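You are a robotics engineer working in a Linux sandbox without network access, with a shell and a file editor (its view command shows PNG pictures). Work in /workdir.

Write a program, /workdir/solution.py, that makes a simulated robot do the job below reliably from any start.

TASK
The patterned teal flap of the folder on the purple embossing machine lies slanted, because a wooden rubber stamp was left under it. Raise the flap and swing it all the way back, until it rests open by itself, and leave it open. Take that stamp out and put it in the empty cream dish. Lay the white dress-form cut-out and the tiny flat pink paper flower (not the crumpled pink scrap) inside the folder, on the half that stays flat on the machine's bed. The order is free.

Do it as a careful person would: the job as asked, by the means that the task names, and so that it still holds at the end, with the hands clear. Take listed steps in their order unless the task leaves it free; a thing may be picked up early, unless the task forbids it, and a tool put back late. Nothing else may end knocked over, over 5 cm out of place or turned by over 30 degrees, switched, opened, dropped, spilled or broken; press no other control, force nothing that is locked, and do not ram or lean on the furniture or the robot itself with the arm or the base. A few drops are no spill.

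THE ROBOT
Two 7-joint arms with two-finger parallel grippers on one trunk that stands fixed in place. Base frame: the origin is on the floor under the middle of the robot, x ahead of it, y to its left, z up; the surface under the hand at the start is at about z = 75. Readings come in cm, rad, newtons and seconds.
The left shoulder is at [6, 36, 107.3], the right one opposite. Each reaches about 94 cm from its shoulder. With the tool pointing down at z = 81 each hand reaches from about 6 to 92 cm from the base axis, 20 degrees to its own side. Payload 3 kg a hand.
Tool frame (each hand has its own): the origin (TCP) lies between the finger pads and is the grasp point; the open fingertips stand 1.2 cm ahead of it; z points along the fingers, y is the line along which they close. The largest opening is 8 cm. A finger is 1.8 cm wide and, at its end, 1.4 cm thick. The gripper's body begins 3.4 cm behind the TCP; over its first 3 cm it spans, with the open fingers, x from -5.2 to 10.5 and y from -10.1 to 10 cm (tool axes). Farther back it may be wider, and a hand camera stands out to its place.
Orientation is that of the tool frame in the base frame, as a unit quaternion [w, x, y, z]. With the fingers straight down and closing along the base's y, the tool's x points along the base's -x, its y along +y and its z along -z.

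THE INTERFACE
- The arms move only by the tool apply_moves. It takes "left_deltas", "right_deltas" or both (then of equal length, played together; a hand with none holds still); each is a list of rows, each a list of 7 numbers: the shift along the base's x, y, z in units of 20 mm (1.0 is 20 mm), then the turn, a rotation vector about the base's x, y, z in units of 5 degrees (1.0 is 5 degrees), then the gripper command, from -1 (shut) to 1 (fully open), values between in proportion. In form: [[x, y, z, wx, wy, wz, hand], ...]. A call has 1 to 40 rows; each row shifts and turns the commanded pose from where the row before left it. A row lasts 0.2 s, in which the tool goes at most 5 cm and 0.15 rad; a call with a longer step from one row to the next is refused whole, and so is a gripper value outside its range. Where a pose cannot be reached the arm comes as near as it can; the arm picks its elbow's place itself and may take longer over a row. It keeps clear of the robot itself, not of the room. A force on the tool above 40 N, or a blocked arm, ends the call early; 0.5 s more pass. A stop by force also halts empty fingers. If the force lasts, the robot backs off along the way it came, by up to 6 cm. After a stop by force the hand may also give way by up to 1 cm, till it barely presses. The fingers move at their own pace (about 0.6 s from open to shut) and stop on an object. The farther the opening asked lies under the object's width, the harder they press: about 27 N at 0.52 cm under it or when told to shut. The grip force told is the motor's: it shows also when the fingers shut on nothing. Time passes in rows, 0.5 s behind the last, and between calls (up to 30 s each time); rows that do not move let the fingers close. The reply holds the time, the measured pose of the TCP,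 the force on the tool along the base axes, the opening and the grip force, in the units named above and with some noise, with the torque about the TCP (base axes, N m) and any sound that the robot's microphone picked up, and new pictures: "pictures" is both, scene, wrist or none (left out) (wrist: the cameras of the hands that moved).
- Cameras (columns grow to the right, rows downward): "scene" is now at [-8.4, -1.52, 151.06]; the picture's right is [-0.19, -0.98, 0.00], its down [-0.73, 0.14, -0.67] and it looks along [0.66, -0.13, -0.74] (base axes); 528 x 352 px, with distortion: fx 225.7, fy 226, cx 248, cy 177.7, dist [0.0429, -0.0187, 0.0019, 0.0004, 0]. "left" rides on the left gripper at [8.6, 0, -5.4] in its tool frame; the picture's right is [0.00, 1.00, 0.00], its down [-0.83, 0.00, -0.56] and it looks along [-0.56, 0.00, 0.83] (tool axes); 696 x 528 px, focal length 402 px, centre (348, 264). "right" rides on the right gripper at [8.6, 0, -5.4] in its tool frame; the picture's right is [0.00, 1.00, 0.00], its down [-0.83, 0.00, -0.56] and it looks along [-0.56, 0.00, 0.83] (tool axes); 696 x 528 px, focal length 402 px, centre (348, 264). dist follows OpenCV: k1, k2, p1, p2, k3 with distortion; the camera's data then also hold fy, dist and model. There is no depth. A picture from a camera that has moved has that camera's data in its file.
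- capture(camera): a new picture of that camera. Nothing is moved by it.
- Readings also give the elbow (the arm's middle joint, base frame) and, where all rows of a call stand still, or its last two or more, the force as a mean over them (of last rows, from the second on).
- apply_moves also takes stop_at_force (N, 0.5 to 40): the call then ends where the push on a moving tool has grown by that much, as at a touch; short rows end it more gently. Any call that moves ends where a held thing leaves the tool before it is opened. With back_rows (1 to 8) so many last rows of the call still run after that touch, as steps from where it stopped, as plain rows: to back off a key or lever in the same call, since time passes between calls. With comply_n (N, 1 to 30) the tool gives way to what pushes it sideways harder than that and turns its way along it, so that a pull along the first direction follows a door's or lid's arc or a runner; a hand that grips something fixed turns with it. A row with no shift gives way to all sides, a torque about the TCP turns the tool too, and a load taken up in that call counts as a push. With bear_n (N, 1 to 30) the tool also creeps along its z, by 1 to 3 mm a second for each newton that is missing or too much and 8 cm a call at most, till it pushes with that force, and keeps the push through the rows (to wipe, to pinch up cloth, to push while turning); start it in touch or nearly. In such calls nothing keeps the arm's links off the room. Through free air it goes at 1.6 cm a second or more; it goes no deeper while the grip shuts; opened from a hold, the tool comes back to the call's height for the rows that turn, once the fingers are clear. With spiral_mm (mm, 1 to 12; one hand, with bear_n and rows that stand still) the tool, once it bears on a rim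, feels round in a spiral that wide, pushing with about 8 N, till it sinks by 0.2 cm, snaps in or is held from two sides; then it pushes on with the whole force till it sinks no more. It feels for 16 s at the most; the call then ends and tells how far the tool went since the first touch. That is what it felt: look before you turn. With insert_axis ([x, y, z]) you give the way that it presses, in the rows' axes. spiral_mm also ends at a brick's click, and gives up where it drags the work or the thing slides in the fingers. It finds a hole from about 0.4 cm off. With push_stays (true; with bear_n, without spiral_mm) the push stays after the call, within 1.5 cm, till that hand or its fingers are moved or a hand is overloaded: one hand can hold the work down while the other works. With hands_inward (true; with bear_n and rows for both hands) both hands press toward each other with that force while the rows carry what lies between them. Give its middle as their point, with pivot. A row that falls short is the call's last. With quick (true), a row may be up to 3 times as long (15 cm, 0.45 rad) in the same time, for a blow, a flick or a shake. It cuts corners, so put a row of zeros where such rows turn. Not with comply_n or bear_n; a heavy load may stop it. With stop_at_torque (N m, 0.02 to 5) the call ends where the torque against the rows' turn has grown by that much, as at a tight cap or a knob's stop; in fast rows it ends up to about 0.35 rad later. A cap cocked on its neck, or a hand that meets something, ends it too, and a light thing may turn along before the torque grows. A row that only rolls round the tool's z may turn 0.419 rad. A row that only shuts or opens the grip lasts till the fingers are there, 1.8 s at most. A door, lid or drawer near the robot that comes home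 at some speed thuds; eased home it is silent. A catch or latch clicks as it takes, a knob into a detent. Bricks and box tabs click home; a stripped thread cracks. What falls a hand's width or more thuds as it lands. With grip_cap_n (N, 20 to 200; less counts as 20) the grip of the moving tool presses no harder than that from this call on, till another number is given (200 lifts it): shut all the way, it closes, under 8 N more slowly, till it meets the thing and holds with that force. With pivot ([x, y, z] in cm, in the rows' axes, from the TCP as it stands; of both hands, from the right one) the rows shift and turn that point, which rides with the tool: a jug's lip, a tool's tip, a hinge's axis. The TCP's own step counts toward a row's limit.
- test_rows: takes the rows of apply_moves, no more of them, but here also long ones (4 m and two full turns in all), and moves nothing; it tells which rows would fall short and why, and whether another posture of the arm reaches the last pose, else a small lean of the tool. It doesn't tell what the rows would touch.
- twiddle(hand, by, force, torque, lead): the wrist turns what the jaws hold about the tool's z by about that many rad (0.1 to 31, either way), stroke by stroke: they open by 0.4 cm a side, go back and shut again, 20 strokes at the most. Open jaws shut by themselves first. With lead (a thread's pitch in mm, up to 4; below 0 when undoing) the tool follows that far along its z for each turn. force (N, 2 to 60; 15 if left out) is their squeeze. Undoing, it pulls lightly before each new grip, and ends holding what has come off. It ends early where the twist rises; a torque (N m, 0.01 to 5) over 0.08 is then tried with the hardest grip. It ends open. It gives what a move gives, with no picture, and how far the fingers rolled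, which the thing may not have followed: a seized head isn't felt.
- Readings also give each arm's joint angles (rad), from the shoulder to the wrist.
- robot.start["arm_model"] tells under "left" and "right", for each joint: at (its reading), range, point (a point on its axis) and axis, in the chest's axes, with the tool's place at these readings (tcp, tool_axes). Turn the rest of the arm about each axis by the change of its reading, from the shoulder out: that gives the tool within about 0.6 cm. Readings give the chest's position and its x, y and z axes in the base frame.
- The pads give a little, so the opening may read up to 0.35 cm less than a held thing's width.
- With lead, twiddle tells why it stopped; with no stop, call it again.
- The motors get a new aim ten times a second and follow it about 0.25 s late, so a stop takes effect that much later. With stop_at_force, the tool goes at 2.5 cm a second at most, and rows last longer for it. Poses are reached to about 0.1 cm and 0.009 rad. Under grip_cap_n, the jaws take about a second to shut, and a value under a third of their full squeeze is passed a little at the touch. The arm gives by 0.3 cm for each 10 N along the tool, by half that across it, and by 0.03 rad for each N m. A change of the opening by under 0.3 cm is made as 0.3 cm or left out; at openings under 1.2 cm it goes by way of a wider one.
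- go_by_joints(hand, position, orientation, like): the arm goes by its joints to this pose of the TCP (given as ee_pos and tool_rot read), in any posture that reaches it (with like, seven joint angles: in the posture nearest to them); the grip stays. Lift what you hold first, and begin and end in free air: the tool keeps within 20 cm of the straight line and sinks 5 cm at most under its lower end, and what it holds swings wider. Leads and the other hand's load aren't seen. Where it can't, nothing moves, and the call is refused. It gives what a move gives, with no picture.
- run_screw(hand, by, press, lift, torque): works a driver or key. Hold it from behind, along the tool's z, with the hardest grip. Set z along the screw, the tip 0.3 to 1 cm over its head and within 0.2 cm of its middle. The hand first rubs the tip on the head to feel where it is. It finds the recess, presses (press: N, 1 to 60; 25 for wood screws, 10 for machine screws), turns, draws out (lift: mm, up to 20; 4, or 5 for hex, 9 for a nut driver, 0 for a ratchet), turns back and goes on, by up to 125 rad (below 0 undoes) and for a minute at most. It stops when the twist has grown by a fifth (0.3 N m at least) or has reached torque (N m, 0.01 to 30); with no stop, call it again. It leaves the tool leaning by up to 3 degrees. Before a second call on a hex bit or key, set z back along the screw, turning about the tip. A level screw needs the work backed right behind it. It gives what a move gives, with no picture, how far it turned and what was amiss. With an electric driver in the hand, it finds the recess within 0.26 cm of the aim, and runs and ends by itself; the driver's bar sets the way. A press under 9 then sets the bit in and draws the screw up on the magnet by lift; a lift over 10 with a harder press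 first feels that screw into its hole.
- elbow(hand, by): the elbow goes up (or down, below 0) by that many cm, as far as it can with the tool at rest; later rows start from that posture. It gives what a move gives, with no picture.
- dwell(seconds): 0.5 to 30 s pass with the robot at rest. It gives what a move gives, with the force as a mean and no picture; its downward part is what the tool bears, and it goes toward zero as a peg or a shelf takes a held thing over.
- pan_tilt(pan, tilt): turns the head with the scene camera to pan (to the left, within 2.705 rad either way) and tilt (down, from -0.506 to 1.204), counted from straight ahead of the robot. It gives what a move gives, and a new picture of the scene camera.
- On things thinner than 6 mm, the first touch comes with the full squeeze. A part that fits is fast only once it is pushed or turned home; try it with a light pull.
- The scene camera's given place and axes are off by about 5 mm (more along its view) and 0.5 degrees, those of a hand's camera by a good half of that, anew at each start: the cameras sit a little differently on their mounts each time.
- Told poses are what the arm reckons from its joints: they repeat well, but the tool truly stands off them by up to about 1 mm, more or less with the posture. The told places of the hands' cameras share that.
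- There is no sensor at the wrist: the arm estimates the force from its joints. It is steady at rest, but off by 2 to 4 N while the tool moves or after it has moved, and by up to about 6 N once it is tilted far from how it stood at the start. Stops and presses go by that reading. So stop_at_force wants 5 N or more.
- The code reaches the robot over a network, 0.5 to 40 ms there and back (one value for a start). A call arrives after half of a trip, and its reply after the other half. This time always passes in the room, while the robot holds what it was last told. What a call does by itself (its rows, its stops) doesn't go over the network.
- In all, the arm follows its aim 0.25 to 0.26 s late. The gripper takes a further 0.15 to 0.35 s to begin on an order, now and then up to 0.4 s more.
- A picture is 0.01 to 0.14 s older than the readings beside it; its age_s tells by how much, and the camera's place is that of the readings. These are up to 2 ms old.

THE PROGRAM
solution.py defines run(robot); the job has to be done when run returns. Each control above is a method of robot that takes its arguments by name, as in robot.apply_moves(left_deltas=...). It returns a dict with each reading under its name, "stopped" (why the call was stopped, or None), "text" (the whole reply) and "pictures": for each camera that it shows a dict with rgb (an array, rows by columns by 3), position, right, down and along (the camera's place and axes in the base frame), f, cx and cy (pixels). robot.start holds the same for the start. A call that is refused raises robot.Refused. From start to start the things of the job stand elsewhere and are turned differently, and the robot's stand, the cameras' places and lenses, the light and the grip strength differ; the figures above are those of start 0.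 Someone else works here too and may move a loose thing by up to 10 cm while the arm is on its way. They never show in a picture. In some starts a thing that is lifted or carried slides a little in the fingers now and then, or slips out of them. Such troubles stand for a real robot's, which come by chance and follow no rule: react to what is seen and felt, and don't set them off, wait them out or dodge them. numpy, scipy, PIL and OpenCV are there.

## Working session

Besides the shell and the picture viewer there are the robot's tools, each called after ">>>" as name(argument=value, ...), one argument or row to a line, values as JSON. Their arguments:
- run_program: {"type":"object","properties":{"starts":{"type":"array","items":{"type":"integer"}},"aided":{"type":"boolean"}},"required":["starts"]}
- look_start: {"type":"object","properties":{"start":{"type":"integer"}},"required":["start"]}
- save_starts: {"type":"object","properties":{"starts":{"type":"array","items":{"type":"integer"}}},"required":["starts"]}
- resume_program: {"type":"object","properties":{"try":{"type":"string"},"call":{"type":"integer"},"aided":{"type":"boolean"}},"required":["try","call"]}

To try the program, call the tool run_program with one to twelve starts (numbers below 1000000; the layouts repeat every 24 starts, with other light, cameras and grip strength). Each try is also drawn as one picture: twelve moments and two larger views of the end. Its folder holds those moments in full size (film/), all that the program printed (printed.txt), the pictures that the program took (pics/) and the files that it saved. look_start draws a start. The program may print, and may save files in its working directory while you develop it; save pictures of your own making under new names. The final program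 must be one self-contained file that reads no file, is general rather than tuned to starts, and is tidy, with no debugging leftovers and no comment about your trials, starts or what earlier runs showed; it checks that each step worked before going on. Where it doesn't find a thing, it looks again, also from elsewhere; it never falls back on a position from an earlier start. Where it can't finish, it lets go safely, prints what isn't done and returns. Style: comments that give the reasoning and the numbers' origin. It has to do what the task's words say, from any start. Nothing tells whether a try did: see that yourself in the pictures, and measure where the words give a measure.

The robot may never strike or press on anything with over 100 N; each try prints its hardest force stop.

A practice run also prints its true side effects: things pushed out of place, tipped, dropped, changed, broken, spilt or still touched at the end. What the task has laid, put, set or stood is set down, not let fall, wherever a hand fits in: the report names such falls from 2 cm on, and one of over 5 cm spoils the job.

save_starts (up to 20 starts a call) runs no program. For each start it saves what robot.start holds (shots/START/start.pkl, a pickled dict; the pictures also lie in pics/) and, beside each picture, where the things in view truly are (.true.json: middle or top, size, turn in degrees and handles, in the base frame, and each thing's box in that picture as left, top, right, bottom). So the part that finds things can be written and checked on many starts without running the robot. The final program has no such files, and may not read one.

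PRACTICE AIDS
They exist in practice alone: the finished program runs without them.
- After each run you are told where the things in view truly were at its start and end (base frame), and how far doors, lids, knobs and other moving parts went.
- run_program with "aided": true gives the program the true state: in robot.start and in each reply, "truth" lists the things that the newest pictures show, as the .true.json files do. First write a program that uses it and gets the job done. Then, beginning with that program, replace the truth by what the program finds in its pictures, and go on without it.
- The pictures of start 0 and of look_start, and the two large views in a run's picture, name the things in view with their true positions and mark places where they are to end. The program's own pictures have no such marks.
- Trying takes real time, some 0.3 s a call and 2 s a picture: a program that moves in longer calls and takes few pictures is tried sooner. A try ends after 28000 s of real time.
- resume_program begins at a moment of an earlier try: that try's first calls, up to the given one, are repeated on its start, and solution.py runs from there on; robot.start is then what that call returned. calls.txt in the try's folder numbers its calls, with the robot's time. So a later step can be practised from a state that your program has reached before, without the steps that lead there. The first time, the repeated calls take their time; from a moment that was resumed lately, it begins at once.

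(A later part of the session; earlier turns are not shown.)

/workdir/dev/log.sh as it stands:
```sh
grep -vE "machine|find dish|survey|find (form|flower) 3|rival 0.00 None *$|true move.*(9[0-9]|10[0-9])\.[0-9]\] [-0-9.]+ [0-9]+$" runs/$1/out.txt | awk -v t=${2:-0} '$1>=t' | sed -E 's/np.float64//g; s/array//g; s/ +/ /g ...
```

```bash
cd /workdir; cp dev/plain_052.py solution.py; f(){ bash dev/log.sh $1 $2 $3 | grep -vE "find stamp 3|tumbled [a-z]* 3|touch|find (form|flower|stamp) 1 " | cut -c1-150; }; f 052_start112 70 40; echo; f 052_start107 80 50; echo; f 052_start100 80 130 | grep -v None
```

```text
80 pick (True, 5.81, 39.8, None)
84 DROP stamp a -8.81 [-8.95 -9.63 85. ]
92 true move rubber stamp [85.9, -10.5, 80.2] -> [70.2, -8.1, 76.3] -164.0 180
107 tumbled stamp 5 ('fit 0.35', -180, 108, (3.2, 5.8), ([-0.04, -0.05, -0.01])) (([-15.74, -7.1 , 76.3 ]), -164.0, 180)
107 fetch ('stamp', 'dish', (99.0), None)
107 fetch ('stamp', 'dish', 150.0, None)
107 fetch ('stamp', 'folder', (99.0), ('right', ([ 70.19, -8.77, 76.91, -71.5 , 30.99, 1.93]), 5.8))
107 fetch ('stamp', 'folder', (99.0), ('right', ([ 70.19, -8.77, 76.91, -71.5 , 30.99, 1.93]), 5.8))
135 pick (True, 5.78, 39.7, None)
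153 set_down (([ 82.65, -9.8 , 81.71, 29.79, 17.39, -30.38]), 5.78)
158 true move rubber stamp [70.2, -8.1, 76.3] -> [82.8, -9.6, 80.5] -66.0 90
174 tumbled stamp 5 ('fit 0.40', 90, -157, (3.2, 5.8), ([-0.06, 0.02, -0.02])) (([-3.14, -8.56, 80.5 ]), -66.0, 90)
174 fetch ('stamp', 'dish', (99.0), None)
174 fetch ('stamp', 'dish', 150.0, None)
174 fetch ('stamp', 'folder', (99.0), None)
174 fetch ('stamp', 'folder', 150.0, None)
174 drag ('stamp', ([-3.19, -8.54, 80.48]), None)
174 Stopped, because no hand gets at the stamp. Not done, or not confirmed: lay the dress form; lay the flower; open the flap; put the stamp in the di

80 DROP stamp a -8.15 [-8.11 6.43 98.78]
88 true move rubber stamp [85.8, -6.0, 80.2] -> [79.7, 17.6, 76.6] -120.0 90
110 tumbled stamp 5 ('fit 0.36', 90, 152, (3.2, 5.8), ([ 0.17, -0.06, -0.05])) (([-1.34, 13.62, 76.6 ]), -120.0, 90)
110 fetch ('stamp', 'dish', (94.0), None)
110 fetch ('stamp', 'dish', 150.0, None)
110 fetch ('stamp', 'folder', (94.0), None)
110 fetch ('stamp', 'folder', 150.0, None)
110 drag ('stamp', ([-1.17, 13.56, 76.55]), ('left', ([-1.28, 13.56, 79.34]), ([ 0., 0., -5.]), ([4.7 , 1.71, 0. ])))
135 MOVE left None off [-0.05 0.16 -0.58 0. 0. 0. ]
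144 true move rubber stamp [79.7, 17.6, 76.6] -> [81.8, 18.3, 76.6] -121.0 90
166 tumbled stamp 5 ('fit 0.38', 90, 150, (3.2, 5.8), ([ 0.23, -0.01, -0.1 ])) (([ 0.76, 14.33, 76.6 ]), -121.0, 90)
166 fetch ('stamp', 'dish', (94.0), None)
166 fetch ('stamp', 'dish', 150.0, None)
166 fetch ('stamp', 'folder', (94.0), None)
166 fetch ('stamp', 'folder', 150.0, None)
166 drag ('stamp', ([ 0.99, 14.32, 76.5 ]), ('left', ([ 0.78, 14.32, 79.28]), ([ 0., 0., -10.]), ([4.7 , 1.71, 0. ])))
190 MOVE left None off [ 0.09 -0.22 -0.64 0. -0.11 -0. ]
201 true move rubber stamp [81.8, 18.3, 76.6] -> [84.4, 18.5, 76.3] -88.0 180
222 tumbled stamp 5 ('fit 0.38', -180, -179, (3.2, 5.8), ([0.08, 0.02, 0.04])) (([ 3.36, 14.54, 76.3 ]), -88.0, 180)
222 fetch ('stamp', 'dish', (94.0), None)
222 fetch ('stamp', 'dish', 150.0, None)
222 fetch ('stamp', 'folder', (94.0), ('left', ([ 83.79, 18.51, 76.92, -178.51, 0.91, -34.99]), 5.8))
222 fetch ('stamp', 'folder', (94.0), ('left', ([ 83.79, 18.51, 76.92, -178.51, 0.91, -34.99]), 5.8))
247 pick (True, 5.73, 43.1, None)
272 set_down (([ 77.66, -4.77, 81.69, 29.72, 17.35, -30.4 ]), 5.73)
280 true move rubber stamp [84.4, 18.5, 76.3] -> [77.5, -4.8, 80.5] 120.0 90
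296 tumbled stamp 5 ('fit 0.37', -90, 29, (3.2, 5.8), ([ 0.09, 0.05, -0.12])) (([-3.43, -8.79, 80.5 ]), 120.0, 90)
296 fetch ('stamp', 'dish', (94.0), None)
296 fetch ('stamp', 'dish', 150.0, None)
296 fetch ('stamp', 'folder', (94.0), None)
296 fetch ('stamp', 'folder', 150.0, None)
296 drag ('stamp', ([-3.34, -8.74, 80.38]), None)
296 Stopped, because no hand gets at the stamp. Not done, or not confirmed: lay the dress form; lay the flower; open the flap; put the stamp in the di

104 DROP stamp a -8.69 [-8.73 -9.5 84.86]
112 true move rubber stamp [80.9, -0.5, 80.2] -> [69.3, -0.3, 76.3] -94.0 180
128 tumbled stamp 5 ('fit 0.42', -180, 176, (3.2, 5.8), ([ 0.08, -0.16, -0.09])) (([-11.67, -9.12, 76.3 ]), -94.0, 180)
128 fetch ('stamp', 'folder', (98.0), ('right', ([ 68.69, -0.41, 76.79, 175.98, -2.45, -34.91]), 5.8))
128 fetch ('stamp', 'folder', (98.0), ('right', ([ 68.69, -0.41, 76.79, 175.98, -2.45, -34.91]), 5.8))
177 set_down (([ 77.7 , -0. , 81.69, 29.53, 17.25, -30.45]), 5.74)
184 true move rubber stamp [69.3, -0.3, 76.3] -> [77.6, 0.0, 80.5] 122.0 90
200 tumbled stamp 5 ('fit 0.39', 90, -149, (3.2, 5.8), ([ 0.16, -0.13, -0.06])) (([-3.38, -8.75, 80.5 ]), 122.0, 90)
200 fetch ('stamp', 'folder', 150.0, ('left', ([ 77.87, 0.3 , 81.45, -149.27, -20.56, 5.23]), 5.8))
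200 swing (150.0, ('left', ([78.06, 10.43, 90.98, 0.09, -8.01, -7.96]), ([ 78.13, 19.23, 85.05, 0.16, -35. , -1.84])))
245 tumbled stamp 5 ('fit 0.38', 90, -149, (3.2, 5.8), ([ 0.17, -0.13, -0.08])) (([-3.38, -8.75, 80.5 ]), 122.0, 90)
245 fetch ('stamp', 'folder', (150.0), ('left', ([ 77.88, 0.29, 81.44, -149.47, -20.54, 5.3 ]), 5.8))
245 fetch ('stamp', 'folder', (150.0), ('left', ([ 77.88, 0.29, 81.44, -149.47, -20.54, 5.3 ]), 5.8))
281 set_down (([ 77.09, 0.16, 81.32, -180.47, -0.45, -55. ]), 6.07)
290 true move rubber stamp [77.6, 0.0, 80.5] -> [77.5, 0.1, 80.2] 100.0 0
294 fetch ('stamp', 'dish', (150.0), ('right', ([ 77.15, -0.13, 81.53, 190. , 3.47, -19.7 ]), 5.8)) cpu 21
294 fetch ('stamp', 'dish', (150.0), ('right', ([ 77.15, -0.13, 81.53, 190. , 3.47, -19.7 ]), 5.8)) cpu 20
382 set_down (([ 77.11, -0.42, 81.98, 188.97, 3.4 , -19.83]), 5.7)
391 true move rubber stamp [77.5, 0.1, 80.2] -> [77.7, -0.6, 80.2] 98.0 0
394 fetch ('stamp', 'dish', (150.0), ('right', ([ 77.27, -0.83, 81.53, 188. , 2.78, -19.81]), 5.8)) cpu 19
394 fetch ('stamp', 'dish', (150.0), ('right', ([ 77.27, -0.83, 81.53, 188. , 2.78, -19.81]), 5.8)) cpu 20
477 set_down (([ 77.29, -0.87, 81.73, 187.8 , 2.85, -19.77]), 5.72)
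486 true move rubber stamp [77.7, -0.6, 80.2] -> [77.9, -0.9, 80.2] 98.0 0
489 fetch ('stamp', 'dish', (150.0), ('right', ([ 77.47, -1.11, 81.53, 188. , 2.78, -19.81]), 5.8)) cpu 17
489 fetch ('stamp', 'dish', (150.0), ('right', ([ 77.47, -1.11, 81.53, 188. , 2.78, -19.81]), 5.8)) cpu 17
571 set_down (([ 77.52, -1.11, 81.54, 187.81, 2.18, -20.06]), 5.72)
584 fetch ('stamp', 'dish', (150.0), ('right', ([ 77.39, -1.23, 81.53, 188. , 2.78, -19.81]), 5.8)) cpu 19
584 fetch ('stamp', 'dish', (150.0), ('right', ([ 77.39, -1.23, 81.53, 188. , 2.78, -19.81]), 5.8)) cpu 19
656 set_down (([ 77.49, -1. , 81.59, 188.04, 2.78, -19.79]), 5.72)
669 fetch ('stamp', 'dish', (150.0), ('right', ([ 77.27, -1.11, 81.53, 188. , 2.78, -19.81]), 5.8)) cpu 18
669 fetch ('stamp', 'dish', (150.0), ('right', ([ 77.27, -1.11, 81.53, 188. , 2.78, -19.81]), 5.8)) cpu 18
736 set_down (([ 77.32, -0.99, 81.47, 188.15, 2.8 , -19.9 ]), 5.72)
749 fetch ('stamp', 'dish', (150.0), ('right', ([ 77.35, -1.19, 81.53, 188. , 2.78, -19.81]), 5.8)) cpu 20
749 fetch ('stamp', 'dish', (150.0), ('right', ([ 77.35, -1.19, 81.53, 188. , 2.78, -19.81]), 5.8)) cpu 20
827 set_down (([ 77.36, -0.99, 81.53, 188.39, 2.98, -20.1 ]), 5.72)
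836 true move rubber stamp [77.8, -0.9, 80.2] -> [77.5, -1.0, 80.2] 99.0 0
840 fetch ('stamp', 'dish', (150.0), ('right', ([ 77.15, -1.33, 81.53, 190. , 3.47, -19.7 ]), 5.8)) cpu 18
840 fetch ('stamp', 'dish', (150.0), ('right', ([ 77.15, -1.33, 81.53, 190. , 3.47, -19.7 ]), 5.8)) cpu 18
918 set_down (([ 77.1 , -1.15, 81.51, 188.03, 3.57, -19.6 ]), 5.72)
931 fetch ('stamp', 'dish', (150.0), ('right', ([ 77.07, -1.41, 81.53, 190. , 3.47, -19.7 ]), 5.8)) cpu 18
931 fetch ('stamp', 'dish', (150.0), ('right', ([ 77.07, -1.41, 81.53, 190. , 3.47, -19.7 ]), 5.8)) cpu 18
931 Stopped, because 10 tries with the stamp failed. Not done, or not confirmed: lay the dress form; lay the flower; put the stamp in the dish.
```

```bash
cd /workdir; ls; ls dev src; wc -l solution.py; ls runs 2>/dev/null | tail -20
```

```text
__pycache__
build.sh
dev
pics
runs
shots
solution.py
src
start0
dev:
a.png
b.png
base.py
brief.sh
callof.sh
crops.py
data.py
ed.py
exp.sh
fallback_015.py
geo.py
log.sh
m_left0.png
m_left1.png
m_left2.png
m_left3.png
m_right0.png
m_right1.png
m_right2.png
m_right3.png
mont.py
odd.sh
plain_052.py
plantest.py
pt.py
replay.py
show.py
src_015
src_018
src_027
src_045
src_051
stampstudy.py
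t1.py
t_att.py
t_base.py
t_cal.py
t_clut.py
t_clutter.py
t_col.py
t_fallen.py
t_fing.py
t_hide.py
t_land.py
t_len.py
t_machine.py
t_match.py
t_plan.py
t_plans.py
t_rect.py
t_stampsil.py
t_stereo.py
t_tub.py
t_tv.py
t_vis.py
t_why.py
truth.py
tumble.py

src:
1_head.py
2_arms.py
3_eyes.py
3_truth.py
4_plan.py
5_job.py
5_job_aided.py
9_dev.py
9_drop.py
9_exp.py
1414 solution.py
049_start110
050_start110
051_start112
051_start113
051_start114
051_start115
051_start116
051_start117
051_start118
051_start119
051_start120
051_start121
051_start122
051_start123
052_start100
052_start105
052_start107
052_start112
052_start114
052_start118
```

```bash
cd /workdir; cat src/1_head.py src/2_arms.py
```

```text
"""Open the embossing folder, put the stamp in the dish, lay the dress form and the flower inside.

The flap's hinge has enough friction to hold it near upright, and fully open the flap can overhang
the dish. So the flap is first stood upright, then the stamp is moved, then the flap is eased down
to its stop, and last the two paper things are laid on the flat half.

Lengths are in cm, angles in degrees. A hand's pose is [x, y, z, yaw, tilt_x, tilt_y]: fingers
down and closing along y, turned by yaw about the vertical, then tilted by that rotation vector.
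"""
import itertools
from collections import Counter
from dataclasses import dataclass, replace
from functools import partial

import cv2
import numpy as np
from scipy import ndimage, optimize
from scipy.spatial import cKDTree
from scipy.spatial.transform import Rotation

HANDS = ("right", "left")
UP = np.array([0.0, 0.0, 1.0])

# The arm, from robot.start["arm_model"]: upper arm and forearm span 71.9 cm at most (1 cm is
# kept in reserve); the wrist lies 20.7 cm behind the TCP and 8.8 cm off the tool's axis.
ARM_SPAN, WRIST_BACK, WRIST_OFF = 70.9, 20.7, 8.8
TIP = 1.2                       # the fingertips stand this far ahead of the TCP
OPEN = 8.0                      # largest opening
TOUCH = 6.0                     # N; just over the error of the force reading

# Sizes of the things, measured by triangulation in the hand cameras' pictures.
TABLE = 75.0
PLATFORM = TABLE + 2.6          # the machine's white base
BED = TABLE + 3.9               # top of the folder's flat half
HINGE = BED + 0.1
FLAP_HALF, FLAP_WIDTH = 7.75, 13.0      # half its length along the hinge; hinge to free edge
FLAP_UPRIGHT, FLAP_OPEN = 101.0, 150.0  # friction holds it from 76 to 104; its stop is at 150
DISH_RADIUS, DISH_RIM = 4.5, TABLE + 3.1
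# The machine as boxes (along the hinge, across it to the left, height) from the hinge's middle.
MACHINE_BOXES = (
    ((-10.0, 32.5), (-16.2, 3.0), (TABLE, PLATFORM)),       # platform
    ((-8.8, 9.0), (-14.2, 1.0), (TABLE, BED)),              # bed with the flat half
    ((8.3, 17.0), (-16.8, 3.6), (TABLE, TABLE + 12.7)),     # roller housing
    ((10.5, 14.5), (-25.0, -16.8), (TABLE + 7, TABLE + 17)),  # crank
)


class GiveUp(Exception):
    """A step cannot be done; the message says which."""


def turn_z(angle):
    c, s = np.cos(np.radians(angle)), np.sin(np.radians(angle))
    return np.array([[c, -s, 0.0], [s, c, 0.0], [0.0, 0.0, 1.0]])


def unit(vector):
    return vector / np.linalg.norm(vector)


def wrap(angle, period=360.0):
    return (angle + period / 2) % period - period / 2


def make_pose(point, yaw=0.0, lean=0.0, side=0.0):
    """A pose whose fingers lean away from the hand's camera by `lean`, and toward the tool's y by `side`."""
    return np.array([*point, yaw, *(turn_z(yaw) @ [side, -lean, 0.0])[:2]])


def axes_of(pose):
    tilt = Rotation.from_rotvec([pose[4], pose[5], 0.0], degrees=True).as_matrix()
    return tilt @ turn_z(pose[3]) @ np.diag([-1.0, 1.0, -1.0])


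def shifted(pose, shift):
    return pose + np.array([*shift, 0.0, 0.0, 0.0])


def at_height(pose, z):
    return shifted(pose, (0.0, 0.0, z - pose[2]))


def steps_along(path, step, turn):
    """The poses of a path, cut into steps of at most `step` cm and `turn` degrees."""
    poses = [path[0]]
    for a, b in zip(path, path[1:]):
        angle = abs(b[3] - a[3]) + np.linalg.norm(b[4:] - a[4:])
        n = max(1, int(np.ceil(max(np.linalg.norm(b[:3] - a[:3]) / step, angle / turn))))
        poses += [a + (b - a) * k / n for k in range(1, n + 1)]
    return poses


@dataclass
class Machine:
    """Where the middle of the hinge is, which way it runs, and how far the flap is open."""
    x: float
    y: float
    yaw: float
    flap: float

    def to_base(self, points):
        return np.asarray(points, float) @ turn_z(self.yaw).T + [self.x, self.y, 0.0]

    def to_local(self, points):
        return (np.asarray(points, float) - [self.x, self.y, 0.0]) @ turn_z(self.yaw)

    def on_flap(self, along, radius, angle=None):
        angle = np.radians(self.flap if angle is None else angle)
        return self.to_base([along, -radius * np.cos(angle), HINGE + radius * np.sin(angle)])


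@dataclass
class Thing:
    """A loose thing: the middle of its underside, the heading of its length, its size, and how well it
    fitted the pictures. One that has tumbled may lie with its front end raised by any `pitch`."""
    name: str
    foot: np.ndarray
    yaw: float
    size: tuple
    fit: float
    tumbled: bool = False
    pitch: float = 0.0
    face_down: bool = False     # of the flower

    def axes(self):
        return Rotation.from_euler("ZY", [self.yaw, -self.pitch], degrees=True).as_matrix()

    def middle(self):
        return self.foot + self.axes()[:, 2] * self.size[2] / 2

    def box(self):
        length, breadth, height = self.size
        return (-length / 2, length / 2), (-breadth / 2, breadth / 2), (0.0, height)

    def skin(self):
        return self.foot + box_skin(*self.box()) @ self.axes().T


# ---------------------------------------------------------------- moving the arms

class Arms:
    """Moves the hands through poses and keeps the newest readings."""

    def __init__(self, robot):
        self.robot = robot
        self.readings = robot.start
        self.opening = {hand: OPEN for hand in HANDS}
        chest = np.array(robot.start["chest position"])
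        self.shoulder = {hand: chest + robot.start["arm_model"][hand]["point"][0] for hand in HANDS}

    def pose(self, hand):
        w, x, y, z = self.readings[hand + "_tool_rot"]
        return self.pose_with(hand, self.readings[hand + "_ee_pos"], Rotation.from_quat([x, y, z, w]).as_matrix())

    def pose_with(self, hand, point, axes):
        tilt = Rotation.align_vectors([axes[:, 2]], [-UP])[0]
        closing = tilt.inv().apply(axes[:, 1])
        yaw = self.unwound(hand, np.degrees(np.arctan2(-closing[0], closing[1])))
        return np.array([*point, yaw, *tilt.as_rotvec(degrees=True)[:2]])

    def width(self, hand):
        return self.readings[hand + "_grip_width"]

    @staticmethod
    def unwound(hand, yaw):
        """The last joint turns from -209 to 119 degrees, mirrored between the arms: this is yaw
        counted the way round that the joint can go."""
        middle = 70.0 if hand == "right" else -70.0
        return middle + wrap(yaw - middle)

    def wrist(self, hand, pose):
        along = axes_of(pose)[:, 2]
        behind = pose[:3] - WRIST_BACK * along
        out = behind - self.shoulder[hand]
        out -= (out @ along) * along
        return behind - WRIST_OFF * out / np.linalg.norm(out)

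    def reaches(self, hand, pose):
        arm = self.wrist(hand, pose) - self.shoulder[hand]
        twist = (pose[3] - np.degrees(np.arctan2(arm[1], arm[0]))) * (1 if hand == "right" else -1)
        return 30.0 < np.linalg.norm(arm) < ARM_SPAN and -95.0 < twist < 185.0

    def move(self, hand, path, step=3.0, **options):
        """Goes through the poses at `step` cm a row. Returns why it stopped early, or None."""
        poses = steps_along([self.pose(hand), *path], step, turn=7.0)
        rows = []
        for a, b in zip(poses, poses[1:]):
            turn = Rotation.from_matrix(axes_of(b) @ axes_of(a).T).as_rotvec(degrees=True)
            rows.append([*(b[:3] - a[:3]) / 2.0, *turn / 5.0])
        for first in range(0, len(rows), 40):
            if self._send(hand, rows[first:first + 40], **options):
                break
        return self.readings["stopped"]

    def grip(self, hand, opening, **options):
        self.opening[hand] = float(np.clip(opening, 0.0, OPEN))
        self._send(hand, [[0.0] * 6] * 3, **options)

    def _send(self, hand, rows, **options):
        command = self.opening[hand] / 4.0 - 1.0
        rows = [[float(v) for v in row] + [command] for row in rows]
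        self.readings = self.robot.apply_moves(**{hand + "_deltas": rows}, **options)
        return self.readings["stopped"]


# ---------------------------------------------------------------- keeping clear

def box_skin(x, y, z, spacing=0.8):
    """Points on the faces of a box."""
    ticks = [np.linspace(low, high, int(np.ceil((high - low) / spacing)) + 1) for low, high in (x, y, z)]
    grid = np.stack(np.meshgrid(*ticks, indexing="ij"), -1)
    skin = np.ones(grid.shape[:3], bool)
    skin[1:-1, 1:-1, 1:-1] = False
    return grid[skin]


def box_distance(points, box):
    low, high = np.array(box).T
    over = np.maximum(low - points, points - high)
    return np.linalg.norm(np.maximum(over, 0.0), axis=-1) + np.minimum(over.max(-1), 0.0)


def finger_boxes(opening):
    """Pad and shank of each finger, in the tool's axes."""
    parts = (((0.0, 1.4), (-0.9, TIP)), ((0.4, 2.6), (-3.4, -0.9)))
    return [((-0.95, 0.95), tuple(sorted(side * (opening / 2 + y) for y in ys)), z)
            for side in (-1, 1) for ys, z in parts]


# The gripper in its own axes, within the given bounds, as the other hand's camera shows it.
GRIPPER = np.vstack([box_skin(*box) for box in (
    ((-2.2, 2.2), (-10.1, 10.1), (-6.0, -3.4)),     # body, slim near the fingers
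    ((-3.1, 3.1), (-10.3, 10.3), (-10.5, -6.0)),
    ((-4.5, 4.5), (-4.5, 4.5), (-17.0, -10.5)),     # flange
    ((-5.2, -2.8), (-1.6, 1.6), (-8.3, -3.4)),      # box on its back
    ((7.0, 10.6), (-1.6, 1.6), (-8.0, -3.4)),       # camera
    ((3.1, 7.0), (-1.0, 1.0), (-9.5, -5.5)),        # camera bracket
)])
WRIST_RADIUS = 7.0


class Room:
    """What a hand has to keep clear of: table, machine, flap, dish and whatever else stands about."""

    def __init__(self, arms):
        self.arms = arms
        self.machine = None
        self.dish = None
        self.clutter = cKDTree(np.zeros((0, 3)))

    def set_clutter(self, points):
        """Keeps the raised points that are not of the machine or the dish, as columns."""
        unknown = self.distance(points, self.machine, skip=("table", "clutter")) > 1.5
        unknown &= box_distance(self.machine.to_local(points)[:, :2], MACHINE_BOXES[0][:2]) > 1.5
        unknown &= np.linalg.norm(points[:, :2] - self.dish, axis=1) > DISH_RADIUS + 1.5
        tops = np.unique(np.round(points[unknown] * 2) / 2, axis=0)
        columns = np.vstack([tops - drop * UP for drop in range(10)])
        self.clutter = cKDTree(columns[columns[:, 2] >= TABLE])

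    def unclutter(self, thing):
        """A thing that is to be taken is no obstacle."""
        own = (self.clutter.data - thing.middle()) @ turn_z(thing.yaw)
        self.clutter = cKDTree(self.clutter.data[box_distance(own[:, :2], thing.box()[:2]) > 2.5])

    def distance(self, points, machine, skip=()):
        local = machine.to_local(points)
        gaps = [box_distance(local, box) for box in MACHINE_BOXES[2 if "bed" in skip else 0:]]
        if "table" not in skip:
            gaps.append(points[:, 2] - TABLE)
        if "flap" not in skip:
            c, s = np.cos(np.radians(machine.flap)), np.sin(np.radians(machine.flap))
            in_flap = (local - HINGE * UP) @ np.array([[1, 0, 0], [0, -c, s], [0, s, c]]).T
            gaps.append(box_distance(in_flap, ((-FLAP_HALF, FLAP_HALF), (0, FLAP_WIDTH), (-0.1, 0.1))))
            gaps.append(box_distance(in_flap, ((-1.7, 1.7), (0, FLAP_WIDTH + 0.9), (-0.1, 0.2))))
        if self.dish is not None and "dish" not in skip:
            out, over = np.linalg.norm(points[:, :2] - self.dish, axis=1) - DISH_RADIUS, points[:, 2] - DISH_RIM
            gaps.append(np.hypot(np.maximum(out, 0), np.maximum(over, 0)) + np.minimum(np.maximum(out, over), 0))
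        if "clutter" not in skip:       # it counts 1 cm larger than seen
            gaps.append(self.clutter.query(points, distance_upper_bound=4.0)[0] - 1.0)
        return np.min(gaps, axis=0)

    def doubt(self, points):
        """Plain or clear parts show no edges: of the bead tub, 5.5 cm high, only the beads may be seen. This
        is how deep the points go into the space up to 3 cm beside seen clutter and 7 cm over the table."""
        low = points[points[:, 2] < TABLE + 7.0]
        beside = self.clutter.query(low * (1, 1, 0) + TABLE * UP, distance_upper_bound=3.0)[0]
        return np.minimum(3.0 - beside, TABLE + 7.0 - low[:, 2]).max(initial=0.0)

    def in_dish(self, thing):
        return self.dish is not None and np.linalg.norm(thing.middle()[:2] - self.dish) < DISH_RADIUS - 2.5

    def risk(self, hand, path, opening, wanted, least=0.7, load=None, touch=(), machine=None):
        """The cost of passing close to things: 40 for each cm that the least gap along the path is under
        `wanted`, 100 for each cm of doubt. It is infinite out of reach, and for a gap under `least`, which
        covers the error of what is seen and of the hand's shape. `load` holds points of a carried thing
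        in the tool's axes; `touch` names what fingers and load may meet."""
        machine = machine or self.machine
        poses = steps_along(path, step=2.0, turn=10.0)
        if not all(self.arms.reaches(hand, pose) for pose in poses):
            return np.inf
        fingers = np.vstack([box_skin(*box) for box in finger_boxes(opening)] + ([] if load is None else [load]))
        gap, doubt = wanted, 0.0
        for pose in poses[::-1]:
            body, ends = (points @ axes_of(pose).T + pose[:3] for points in (GRIPPER, fingers))
            gap = min(gap, self.distance(body, machine).min(), self.distance(ends, machine, touch).min(),
                      self.distance(self.arms.wrist(hand, pose)[None], machine)[0] - WRIST_RADIUS)
            if gap < least:
                return np.inf
            doubt = max(doubt, self.doubt(body), self.doubt(ends))
        return 40 * (wanted - gap) + 100 * doubt


def best_option(options, risk):
    """Of (cost, option) pairs, the one that is cheapest with its risk added; (inf, None) if none will do."""
    best, best_cost = None, np.inf
    for cost, option in sorted(options, key=lambda pair: pair[0]):
        if cost >= best_cost:
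            break
        cost += risk(option)
        if cost < best_cost:
            best, best_cost = option, cost
    return best_cost, best
```

```bash
cd /workdir; cat src/4_plan.py
```

```text
# ---------------------------------------------------------------- planning

@dataclass
class Grasp:
    hand: str
    pose: np.ndarray
    lean: float             # of the hand from the held thing
    turn: float             # likewise
    width: float            # of the thing between the pads
    opening: float          # on the way down
    load: np.ndarray        # points of the held thing, in the tool's axes
    foot: np.ndarray        # the middle of its foot, likewise
    thing: Thing


class Planner:
    """Chooses hands, postures and routes that are in reach and clear of the room. Costs only rank the
    options; one unit is about as unwelcome as one degree of needless tilt."""

    HOVER = 7.0             # from this height over its grasp a thing is in the middle of the picture
    FLAP_GAP = 4.5          # the opening that takes in the flap's edge, allowing for 6 degrees of error

    def __init__(self, arms, room):
        self.arms, self.room = arms, room
        self.failed = []    # poses in which the hand met something unseen, or took nothing

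    def route(self, hand, start, goal):
        """For the empty hand: up, across and down. 88 cm clears the small things on the desk; higher
        routes, or ones drawn back toward the robot, are for passing the raised flap."""
        options = []
        for height, back in itertools.product((88.0, 93.0, 98.0, 103.0), (0.0, 4.0, 10.0)):
            vias = [at_height(shifted(pose, (-back, 0, 0)), max(height, pose[2])) for pose in (start, goal)]
            options.append((height + 2 * back, [start, *vias, goal]))
        opening = self.arms.opening[hand]

        def risk(path):
            # The two ends were checked when they were chosen, and may be meant to be tight.
            inner = [pose for pose in steps_along(path, 2.0, 10.0)
                     if min(np.linalg.norm(pose[:3] - end[:3]) for end in (start, goal)) > 2.5]
            return self.room.risk(hand, inner, opening, wanted=2.0, least=0.5) if inner else 0.0

        _, path = best_option(options, risk)
        return path and path[1:]

    def swing(self, goal_angle):
        """A hand and its poses to lead the flap's free edge, loosely between the fingers, to an angle.
        The fingers may stand askew to the flap by 32 degrees, which keeps the wide gripper off the
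        desk at both ends of the arc, and lets the hand tilt toward its own shoulder for reach."""
        machine = self.room.machine
        # Under a low flap there is room for a finger only if the hand comes in a little over its plane.
        first = max(machine.flap, min(machine.flap + 5.0, 20.0))
        angles = np.linspace(first, goal_angle, int(abs(goal_angle - first) / 5) + 2)
        options = []
        for hand, along, low, high, bias in itertools.product(HANDS, (-3.0, -4.5, -6.0), (2, 8, 15, 22),
                                                              (8, 15, 22, 29), range(-30, 31, 10)):
            leans = np.interp(np.abs(angles - 90), (15, 60), (high, low))
            sides = np.clip(90 - angles + bias, -max(35.0, angles.max() - 120), max(40.0, 60 - angles.min()))
            askew = np.abs(sides - (90 - angles))
            if askew.max() <= 32:
                cost = low + 0.6 * high + 0.5 * abs(bias) + 5 * abs(along)
                options.append((cost, (hand, along, leans, sides, askew)))

        def poses(hand, along, leans, sides, _):
            def pose(k, radius):
                turn = Rotation.from_euler("ZXY", [machine.yaw, sides[k], -leans[k]], degrees=True).as_matrix()
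                return self.arms.pose_with(hand, machine.on_flap(along, radius, angles[k]),
                                           turn @ np.diag([-1.0, 1.0, -1.0]))
            inside, outside = FLAP_WIDTH - 0.9, FLAP_WIDTH + 3.8
            return pose(0, outside), [pose(k, inside) for k in range(len(angles))], pose(-1, outside)

        def risk(option):
            before, arc, after = poses(*option)
            legs = [([before, arc[0]], angles[0]), ([arc[-1], after], angles[-1])]
            legs += [([pose], angle) for pose, angle in zip(arc, angles)]
            worst = 0.0
            for path, angle in legs:
                if worst < np.inf:
                    worst = max(worst, self.room.risk(option[0], path, self.FLAP_GAP, wanted=1.2, touch=("flap",),
                                                      machine=replace(machine, flap=angle)))
            return worst

        _, option = best_option(options, risk)
        return option and (option[0], *poses(*option), option[4])

    def grasp_at(self, hand, thing, turn, askew, lean, side, offset):
        """The hand is turned by `turn` + `askew` from the thing; closing, the pads square it up. Flat
        things are pinched with the fingertips on their support. The stamp is held by its top 1.1 cm,
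        since fingers at its ends do not fit under the dish's rim; deeper if its place is less sure."""
        length, width, height = thing.size
        depth = height if thing.name != "stamp" else 1.7 if thing.tumbled else 1.1
        axes = thing.axes()
        top = 0.5 / max(abs(axes[2, 0]) / length, abs(axes[2, 2]) / height)     # over its middle
        tips = turn_z(turn) @ [offset, 0.0, height / 2] + (top - depth) * axes[2]       # in the thing's axes
        if thing.name == "form" and turn % 180:       # it is longer than the opening, but not up to its shoulders
            tips[0], width = -1.15, 7.1
        elif thing.name == "form":
            width = 2 * np.interp(tips[0] + np.linspace(-0.9, 0.9, 7), *FORM_SIDE.T).max()
        elif thing.name == "stamp" and turn % 180:
            width = length
        pose = make_pose(thing.foot + axes @ tips, self.arms.unwound(hand, thing.yaw + turn + askew), lean, side)
        pose[:3] -= TIP * axes_of(pose)[:, 2]
        lean = wrap(lean - thing.pitch * np.cos(np.radians(turn)))
        to_tool = turn_z(turn) @ axes_of(make_pose(thing.foot, 0.0, lean))
        foot = TIP * UP - tips @ to_tool
        opening = min(OPEN, width + 2.4 + abs(askew) / 25)
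        return Grasp(hand, pose, lean, turn, width, opening, foot + box_skin(*thing.box()) @ to_tool, foot, thing)

    def grasps(self, thing):
        """All ways to take the thing, with their costs. The hand leans about the line along which it
        closes, so that the pads stay flat on the thing's sides. To keep the wide gripper off the
        flap, the housing or clutter, it may also stand askew, and for the stamp tilt sideways. The
        form may be taken off its middle, and where it lies along a step, by its foot and one shoulder."""
        if thing.name == "stamp":
            ways = [(90, 0, 0, 3)] + [(0, askew, 0, abs(askew)) for askew in (0, -15, 15, -30, 30)]
            leans, lean_cost, sides = range(-30, 31, 5), 0.5, (0, -4, 4, -8, 8, -15, 15)
        else:
            ways = [(turn, 0, 0, 0) for turn in range(0, 180, 15)]
            leans, lean_cost, sides = (0,) if thing.face_down else range(-24, 25, 6), 5.0, (0,)
        if thing.name == "form":
            ways = [(0, askew, offset, 0.3 * abs(askew) + (offset and 40 + 10 * abs(offset)))
                    for askew in (0, -20, 20, -40, 40) for offset in (0, -1, 1, -2, 2, -2.8, 2.8)]
            ways.append((90, 0, -1.5, 80))      # beside its neck, on the side of the camera
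        if thing.pitch:
            ways, leans, lean_cost = [(0, 0, 0, 0)], range(-35, 36, 5), 1.0
        for hand, (turn, askew, offset, cost), flip, lean, side in itertools.product(
                HANDS, ways, (0, 180), leans, sides):
            grasp = self.grasp_at(hand, thing, turn + flip, askew, lean, side, offset)
            if self.arms.reaches(hand, grasp.pose):
                cost += lean_cost * abs(grasp.lean) + side ** 2 / 8
                cost += 60 * sum(np.linalg.norm(off[:3]) < 0.8 and abs(wrap(off[3], 180.0)) < 25.0
                                 for off in grasp.pose - np.reshape(self.failed, (-1, 6)))
                yield cost + 0.04 * abs(grasp.pose[3]), grasp

    def step_gap(self, pose, opening, level):
        """How far the fingers are from those steps of the machine that rise over a level."""
        fingers = np.vstack([box_skin(*box) for box in finger_boxes(opening)]) @ axes_of(pose).T + pose[:3]
        fingers[:, 2] = np.maximum(fingers[:, 2], level + 0.4)
        return min(box_distance(self.room.machine.to_local(fingers), box).min() for box in MACHINE_BOXES[:2])

    def grasp_risk(self, grasp):
        """The fingertips may meet the thing's support, but not a step of the machine beside it."""
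        if self.step_gap(grasp.pose, grasp.opening, grasp.thing.skin()[:, 2].min()) < 0.2:
            return np.inf
        at_dish = np.linalg.norm(grasp.thing.foot[:2] - self.room.dish) < DISH_RADIUS + 1.0
        return self.room.risk(grasp.hand, [shifted(grasp.pose, self.HOVER * UP), grasp.pose], grasp.opening,
                              wanted=1.2, least=0.5, touch=("table", "bed", "dish")[:2 + int(at_dish)])

    def put_pose(self, grasp, foot, yaw, tip=(0.0, 0.0)):
        """The hand's pose with the thing's foot at `foot`, the hand at `yaw`, the thing tipped by `tip`."""
        pose = make_pose(foot, self.arms.unwound(grasp.hand, yaw), grasp.lean)
        pose[4:] += tip
        pose[:3] = foot - axes_of(pose) @ grasp.foot
        return pose

    def tips(self, hand, foot, amounts):
        """Extra tilts that lean the fingers away from the shoulder, which lengthens the reach."""
        out = foot - self.arms.shoulder[hand]
        return [(amount, amount * np.array([out[1], -out[0]]) / np.hypot(out[0], out[1])) for amount in amounts]

    def dish_puts(self, grasp):
        """The stamp's corners rest on the dish's wall, 1.2 cm over the table."""
        if abs(grasp.lean) > 45.0:
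            return
        foot = np.array([*self.room.dish, TABLE + 1.2])
        for yaw, (amount, tip) in itertools.product(range(-180, 180, 15), self.tips(grasp.hand, foot, (0, 5, 10, 15))):
            pose = self.put_pose(grasp, foot, yaw, tip)
            tips = np.vstack([box_skin(*box) for box in finger_boxes(grasp.width + 0.8)]) @ axes_of(pose).T + pose[:3]
            over_wall = np.linalg.norm(tips[:, :2] - foot[:2], axis=1) > DISH_RADIUS - 1.0
            pose[2] += max(0.0, DISH_RIM + 0.15 - tips[over_wall, 2].min())
            yield 3 * amount + 0.05 * abs(pose[3] - grasp.pose[3]), pose

    def folder_puts(self, grasp):
        """Places in the near part of the flat half, where the reach is shortest: the form between fingers
        that close across the hinge, the flower beside it, each 1 cm or more inside the edges. The
        stamp comes here only to be gripped anew: crosswise, far from the flap and the housing."""
        machine, name = self.room.machine, grasp.thing.name
        if name == "flower":
            spots = [(a, b, 2 * np.hypot(a + 4, b + 4.3)) for a in (-4.0, -1.0, 2.0) for b in (-3.3, -4.3, -6.6, -9.8)]
            yaws = range(-180, 180, 30)
        elif name == "form":
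            spots = [(-4.6, -7.4, 0)] if grasp.turn % 180 else [(-1.3, -9.3, 0), (-1.3, -6.6, 10), (-1.3, -4.2, 20)]
            yaws = machine.yaw, machine.yaw + 180
        else:
            spots, yaws = [(-3.0, -9.6, 0)], [machine.yaw + grasp.turn + turn for turn in (90, -90)]
        for (a, b, cost), yaw in itertools.product(spots, yaws):
            foot = machine.to_base([a, b, BED])
            for amount, tip in self.tips(grasp.hand, foot, (0, 3, 6, 9, 12, 16, 20)):
                pose = self.put_pose(grasp, foot, yaw, tip)
                yield cost + 3 * amount + 0.05 * abs(pose[3] - grasp.pose[3]), pose

    def rolling_puts(self, grasp):
        """A toppled stamp is turned toward its rubber side by as much as the hand can lean out over the
        bed's near edge. Turned by 65 degrees it has passed its edge, and settles on its next face."""
        machine = self.room.machine
        for most, turn in itertools.product((65, 55, 45, 35), range(-180, 180, 15)):
            lean = np.clip(grasp.lean, -most, most)
            rest = abs(grasp.lean - lean)
            if rest <= max(25.0, abs(grasp.thing.pitch) - 65.0):
                pose = make_pose((0.0, 0.0, 0.0), self.arms.unwound(grasp.hand, machine.yaw + turn), lean)
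                load = grasp.load @ axes_of(pose).T
                underside = [*load.mean(0)[:2], load[:, 2].min()]
                yield 2 * rest, shifted(pose, machine.to_base([-3.0, -8.6, BED]) - underside)

    def carry(self, grasp, start, put):
        """The cost of a way to a point over `put`, and that way. So that what slips falls only a little,
        the load passes 1.2 cm over the bed (the long form, whose ends may droop, 1.8), and round the
        front of the flap and the dish where it has to."""
        machine = self.room.machine
        low, options = 1.8 if grasp.thing.name == "form" else 1.2, []
        for rise, front in itertools.product((low, 3.0, 6.0, 17.0), (None, -12.0, -15.0, -18.0, -22.0)):
            ends = []
            for pose in (start, put):
                lowest = (grasp.load @ axes_of(pose).T)[:, 2].min()
                ends.append(at_height(pose, max(pose[2], BED + rise - lowest)))
            vias = [shifted(end, turn_z(machine.yaw) @ [min(0.0, front - machine.to_local(end[:3])[0]), 0, 0])
                    for end in ends if front is not None]
            options.append((6 * rise + (0 if front is None else -front), [ends[0], *vias, ends[1]]))
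        return best_option(options, partial(self.room.risk, grasp.hand, opening=grasp.width, wanted=1.15,
                                            load=grasp.load))

    def put(self, grasp, start, goal, taken):
        """The cost, the pose and the way to set the held thing down in the "dish" or the "folder",
        clear of the points in `taken`. If there is none, the cost is infinite."""
        toppled = grasp.thing.name == "stamp" and grasp.thing.pitch
        puts = self.dish_puts if goal == "dish" else self.rolling_puts if toppled else self.folder_puts
        options = [(cost, pose) for cost, pose in puts(grasp) if self.arms.reaches(grasp.hand, pose)]
        taken = cKDTree(np.reshape(taken, (-1, 3))[:, :2])
        spread = np.vstack([grasp.load, *(box_skin(*box) for box in finger_boxes(grasp.width + 1.0)[::2])])

        def risk(pose):
            if taken.query((spread @ axes_of(pose).T + pose[:3])[:, :2])[0].min() < 0.6:
                return np.inf
            return self.room.risk(grasp.hand, [shifted(pose, 5 * UP), pose], grasp.width + 1.0, wanted=1.5,
                                  touch=("table", "bed", "dish"))

        best = np.inf, None, None
        for _ in range(4):
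            cost, pose = best_option(options, risk)
            if cost + 25 >= best[0]:        # 25 is what a low way round the flap costs
                break
            way_cost, way = self.carry(grasp, start, pose)
            best = min(best, (cost + way_cost, pose, way), key=lambda put: put[0])
            options = [option for option in options if abs(option[1][3] - pose[3]) > 10]
        return best

    def fetch(self, thing, goal, taken):
        """The cheapest clear grasp from which the thing can also be set down; or None."""
        best, best_cost = None, np.inf
        put_costs = Counter()       # by what decides how the thing can be set down
        for cost, grasp in sorted(self.grasps(thing), key=lambda pair: pair[0]):
            kind = grasp.hand, grasp.lean, thing.name != "flower" and grasp.turn
            if cost + put_costs[kind] < best_cost:
                cost += self.grasp_risk(grasp)
                if cost + put_costs[kind] < best_cost:
                    put_costs[kind] = self.put(grasp, grasp.pose, goal, taken)[0]
                    if cost + put_costs[kind] < best_cost:
                        best, best_cost = grasp, cost + put_costs[kind]
        return best

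    def drag(self, thing):
        """A hand, a pose with its shut fingertips on the thing, and a shift that takes the thing 5 cm
        into the open, or on the bed toward the middle of that. None if there is no such way."""
        machine, body = self.room.machine, thing.skin()
        level = body[:, 2].min()
        on_bed = level > BED - 0.4
        skip = ("table", "bed")[:1 + int(on_bed)]
        if on_bed:
            shift = (machine.to_base([-3.0, -8.0, 0.0]) - thing.middle()) * (1, 1, 0)
            shifts = [(0.0, shift)] if np.linalg.norm(shift) > 1.0 else []
        else:
            shifts = []
            for heading in range(0, 360, 20):
                shift = turn_z(heading) @ [5.0, 0.0, 0.0]
                gaps = [self.room.distance(body * (1, 1, 0) + (TABLE + 0.5) * UP + share * shift, machine, skip).min()
                        for share in (0.0, 0.2, 0.5, 1.0)]
                if min(gaps) > gaps[0] - 0.1 and gaps[-1] > gaps[0] + 1.0:
                    shifts.append((-10.0 * np.minimum(gaps, 4.0).sum(), shift))
        # The fingertips press best on the thing's middle; if it leans, lower down, where it sinks less.
        axes, best, options = thing.axes(), -0.2 * np.sign(wrap(thing.pitch, 90.0)), []
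        for (cost, shift), hand, along, ahead, yaw, lean in itertools.product(
                sorted(shifts, key=lambda pair: pair[0])[:3], HANDS, (0.0, -0.2, 0.2, -0.35, 0.35),
                (0.0, 0.35, 0.7, 1.05), range(-180, 180, 30), (0, -5, 5, -10, 10, -20, 20)):
            point = thing.middle() + along * thing.size[0] * axes[:, 0] + ahead * unit(shift)
            point[2] = body[np.linalg.norm(body[:, :2] - point[:2], axis=1) < 1.5, 2].max(initial=level)
            pose = make_pose(point, self.arms.unwound(hand, yaw), lean)
            pose[:3] -= TIP * axes_of(pose)[:, 2]
            cost += 80 * abs(along - best) + 30 * ahead + 2 * abs(lean) + 0.04 * abs(pose[3])
            options.append((cost, (hand, pose, shift)))

        def risk(option):
            hand, pose, shift = option
            if self.step_gap(pose, 0.0, level) < 0.2:
                return np.inf
            path = [shifted(pose, self.HOVER * UP), pose, at_height(shifted(pose, shift), min(pose[2], level + 2.0))]
            return self.room.risk(hand, path, 0.0, wanted=1.0, least=0.5, touch=("table", "bed"))

        return best_option(options, risk)[1]
```

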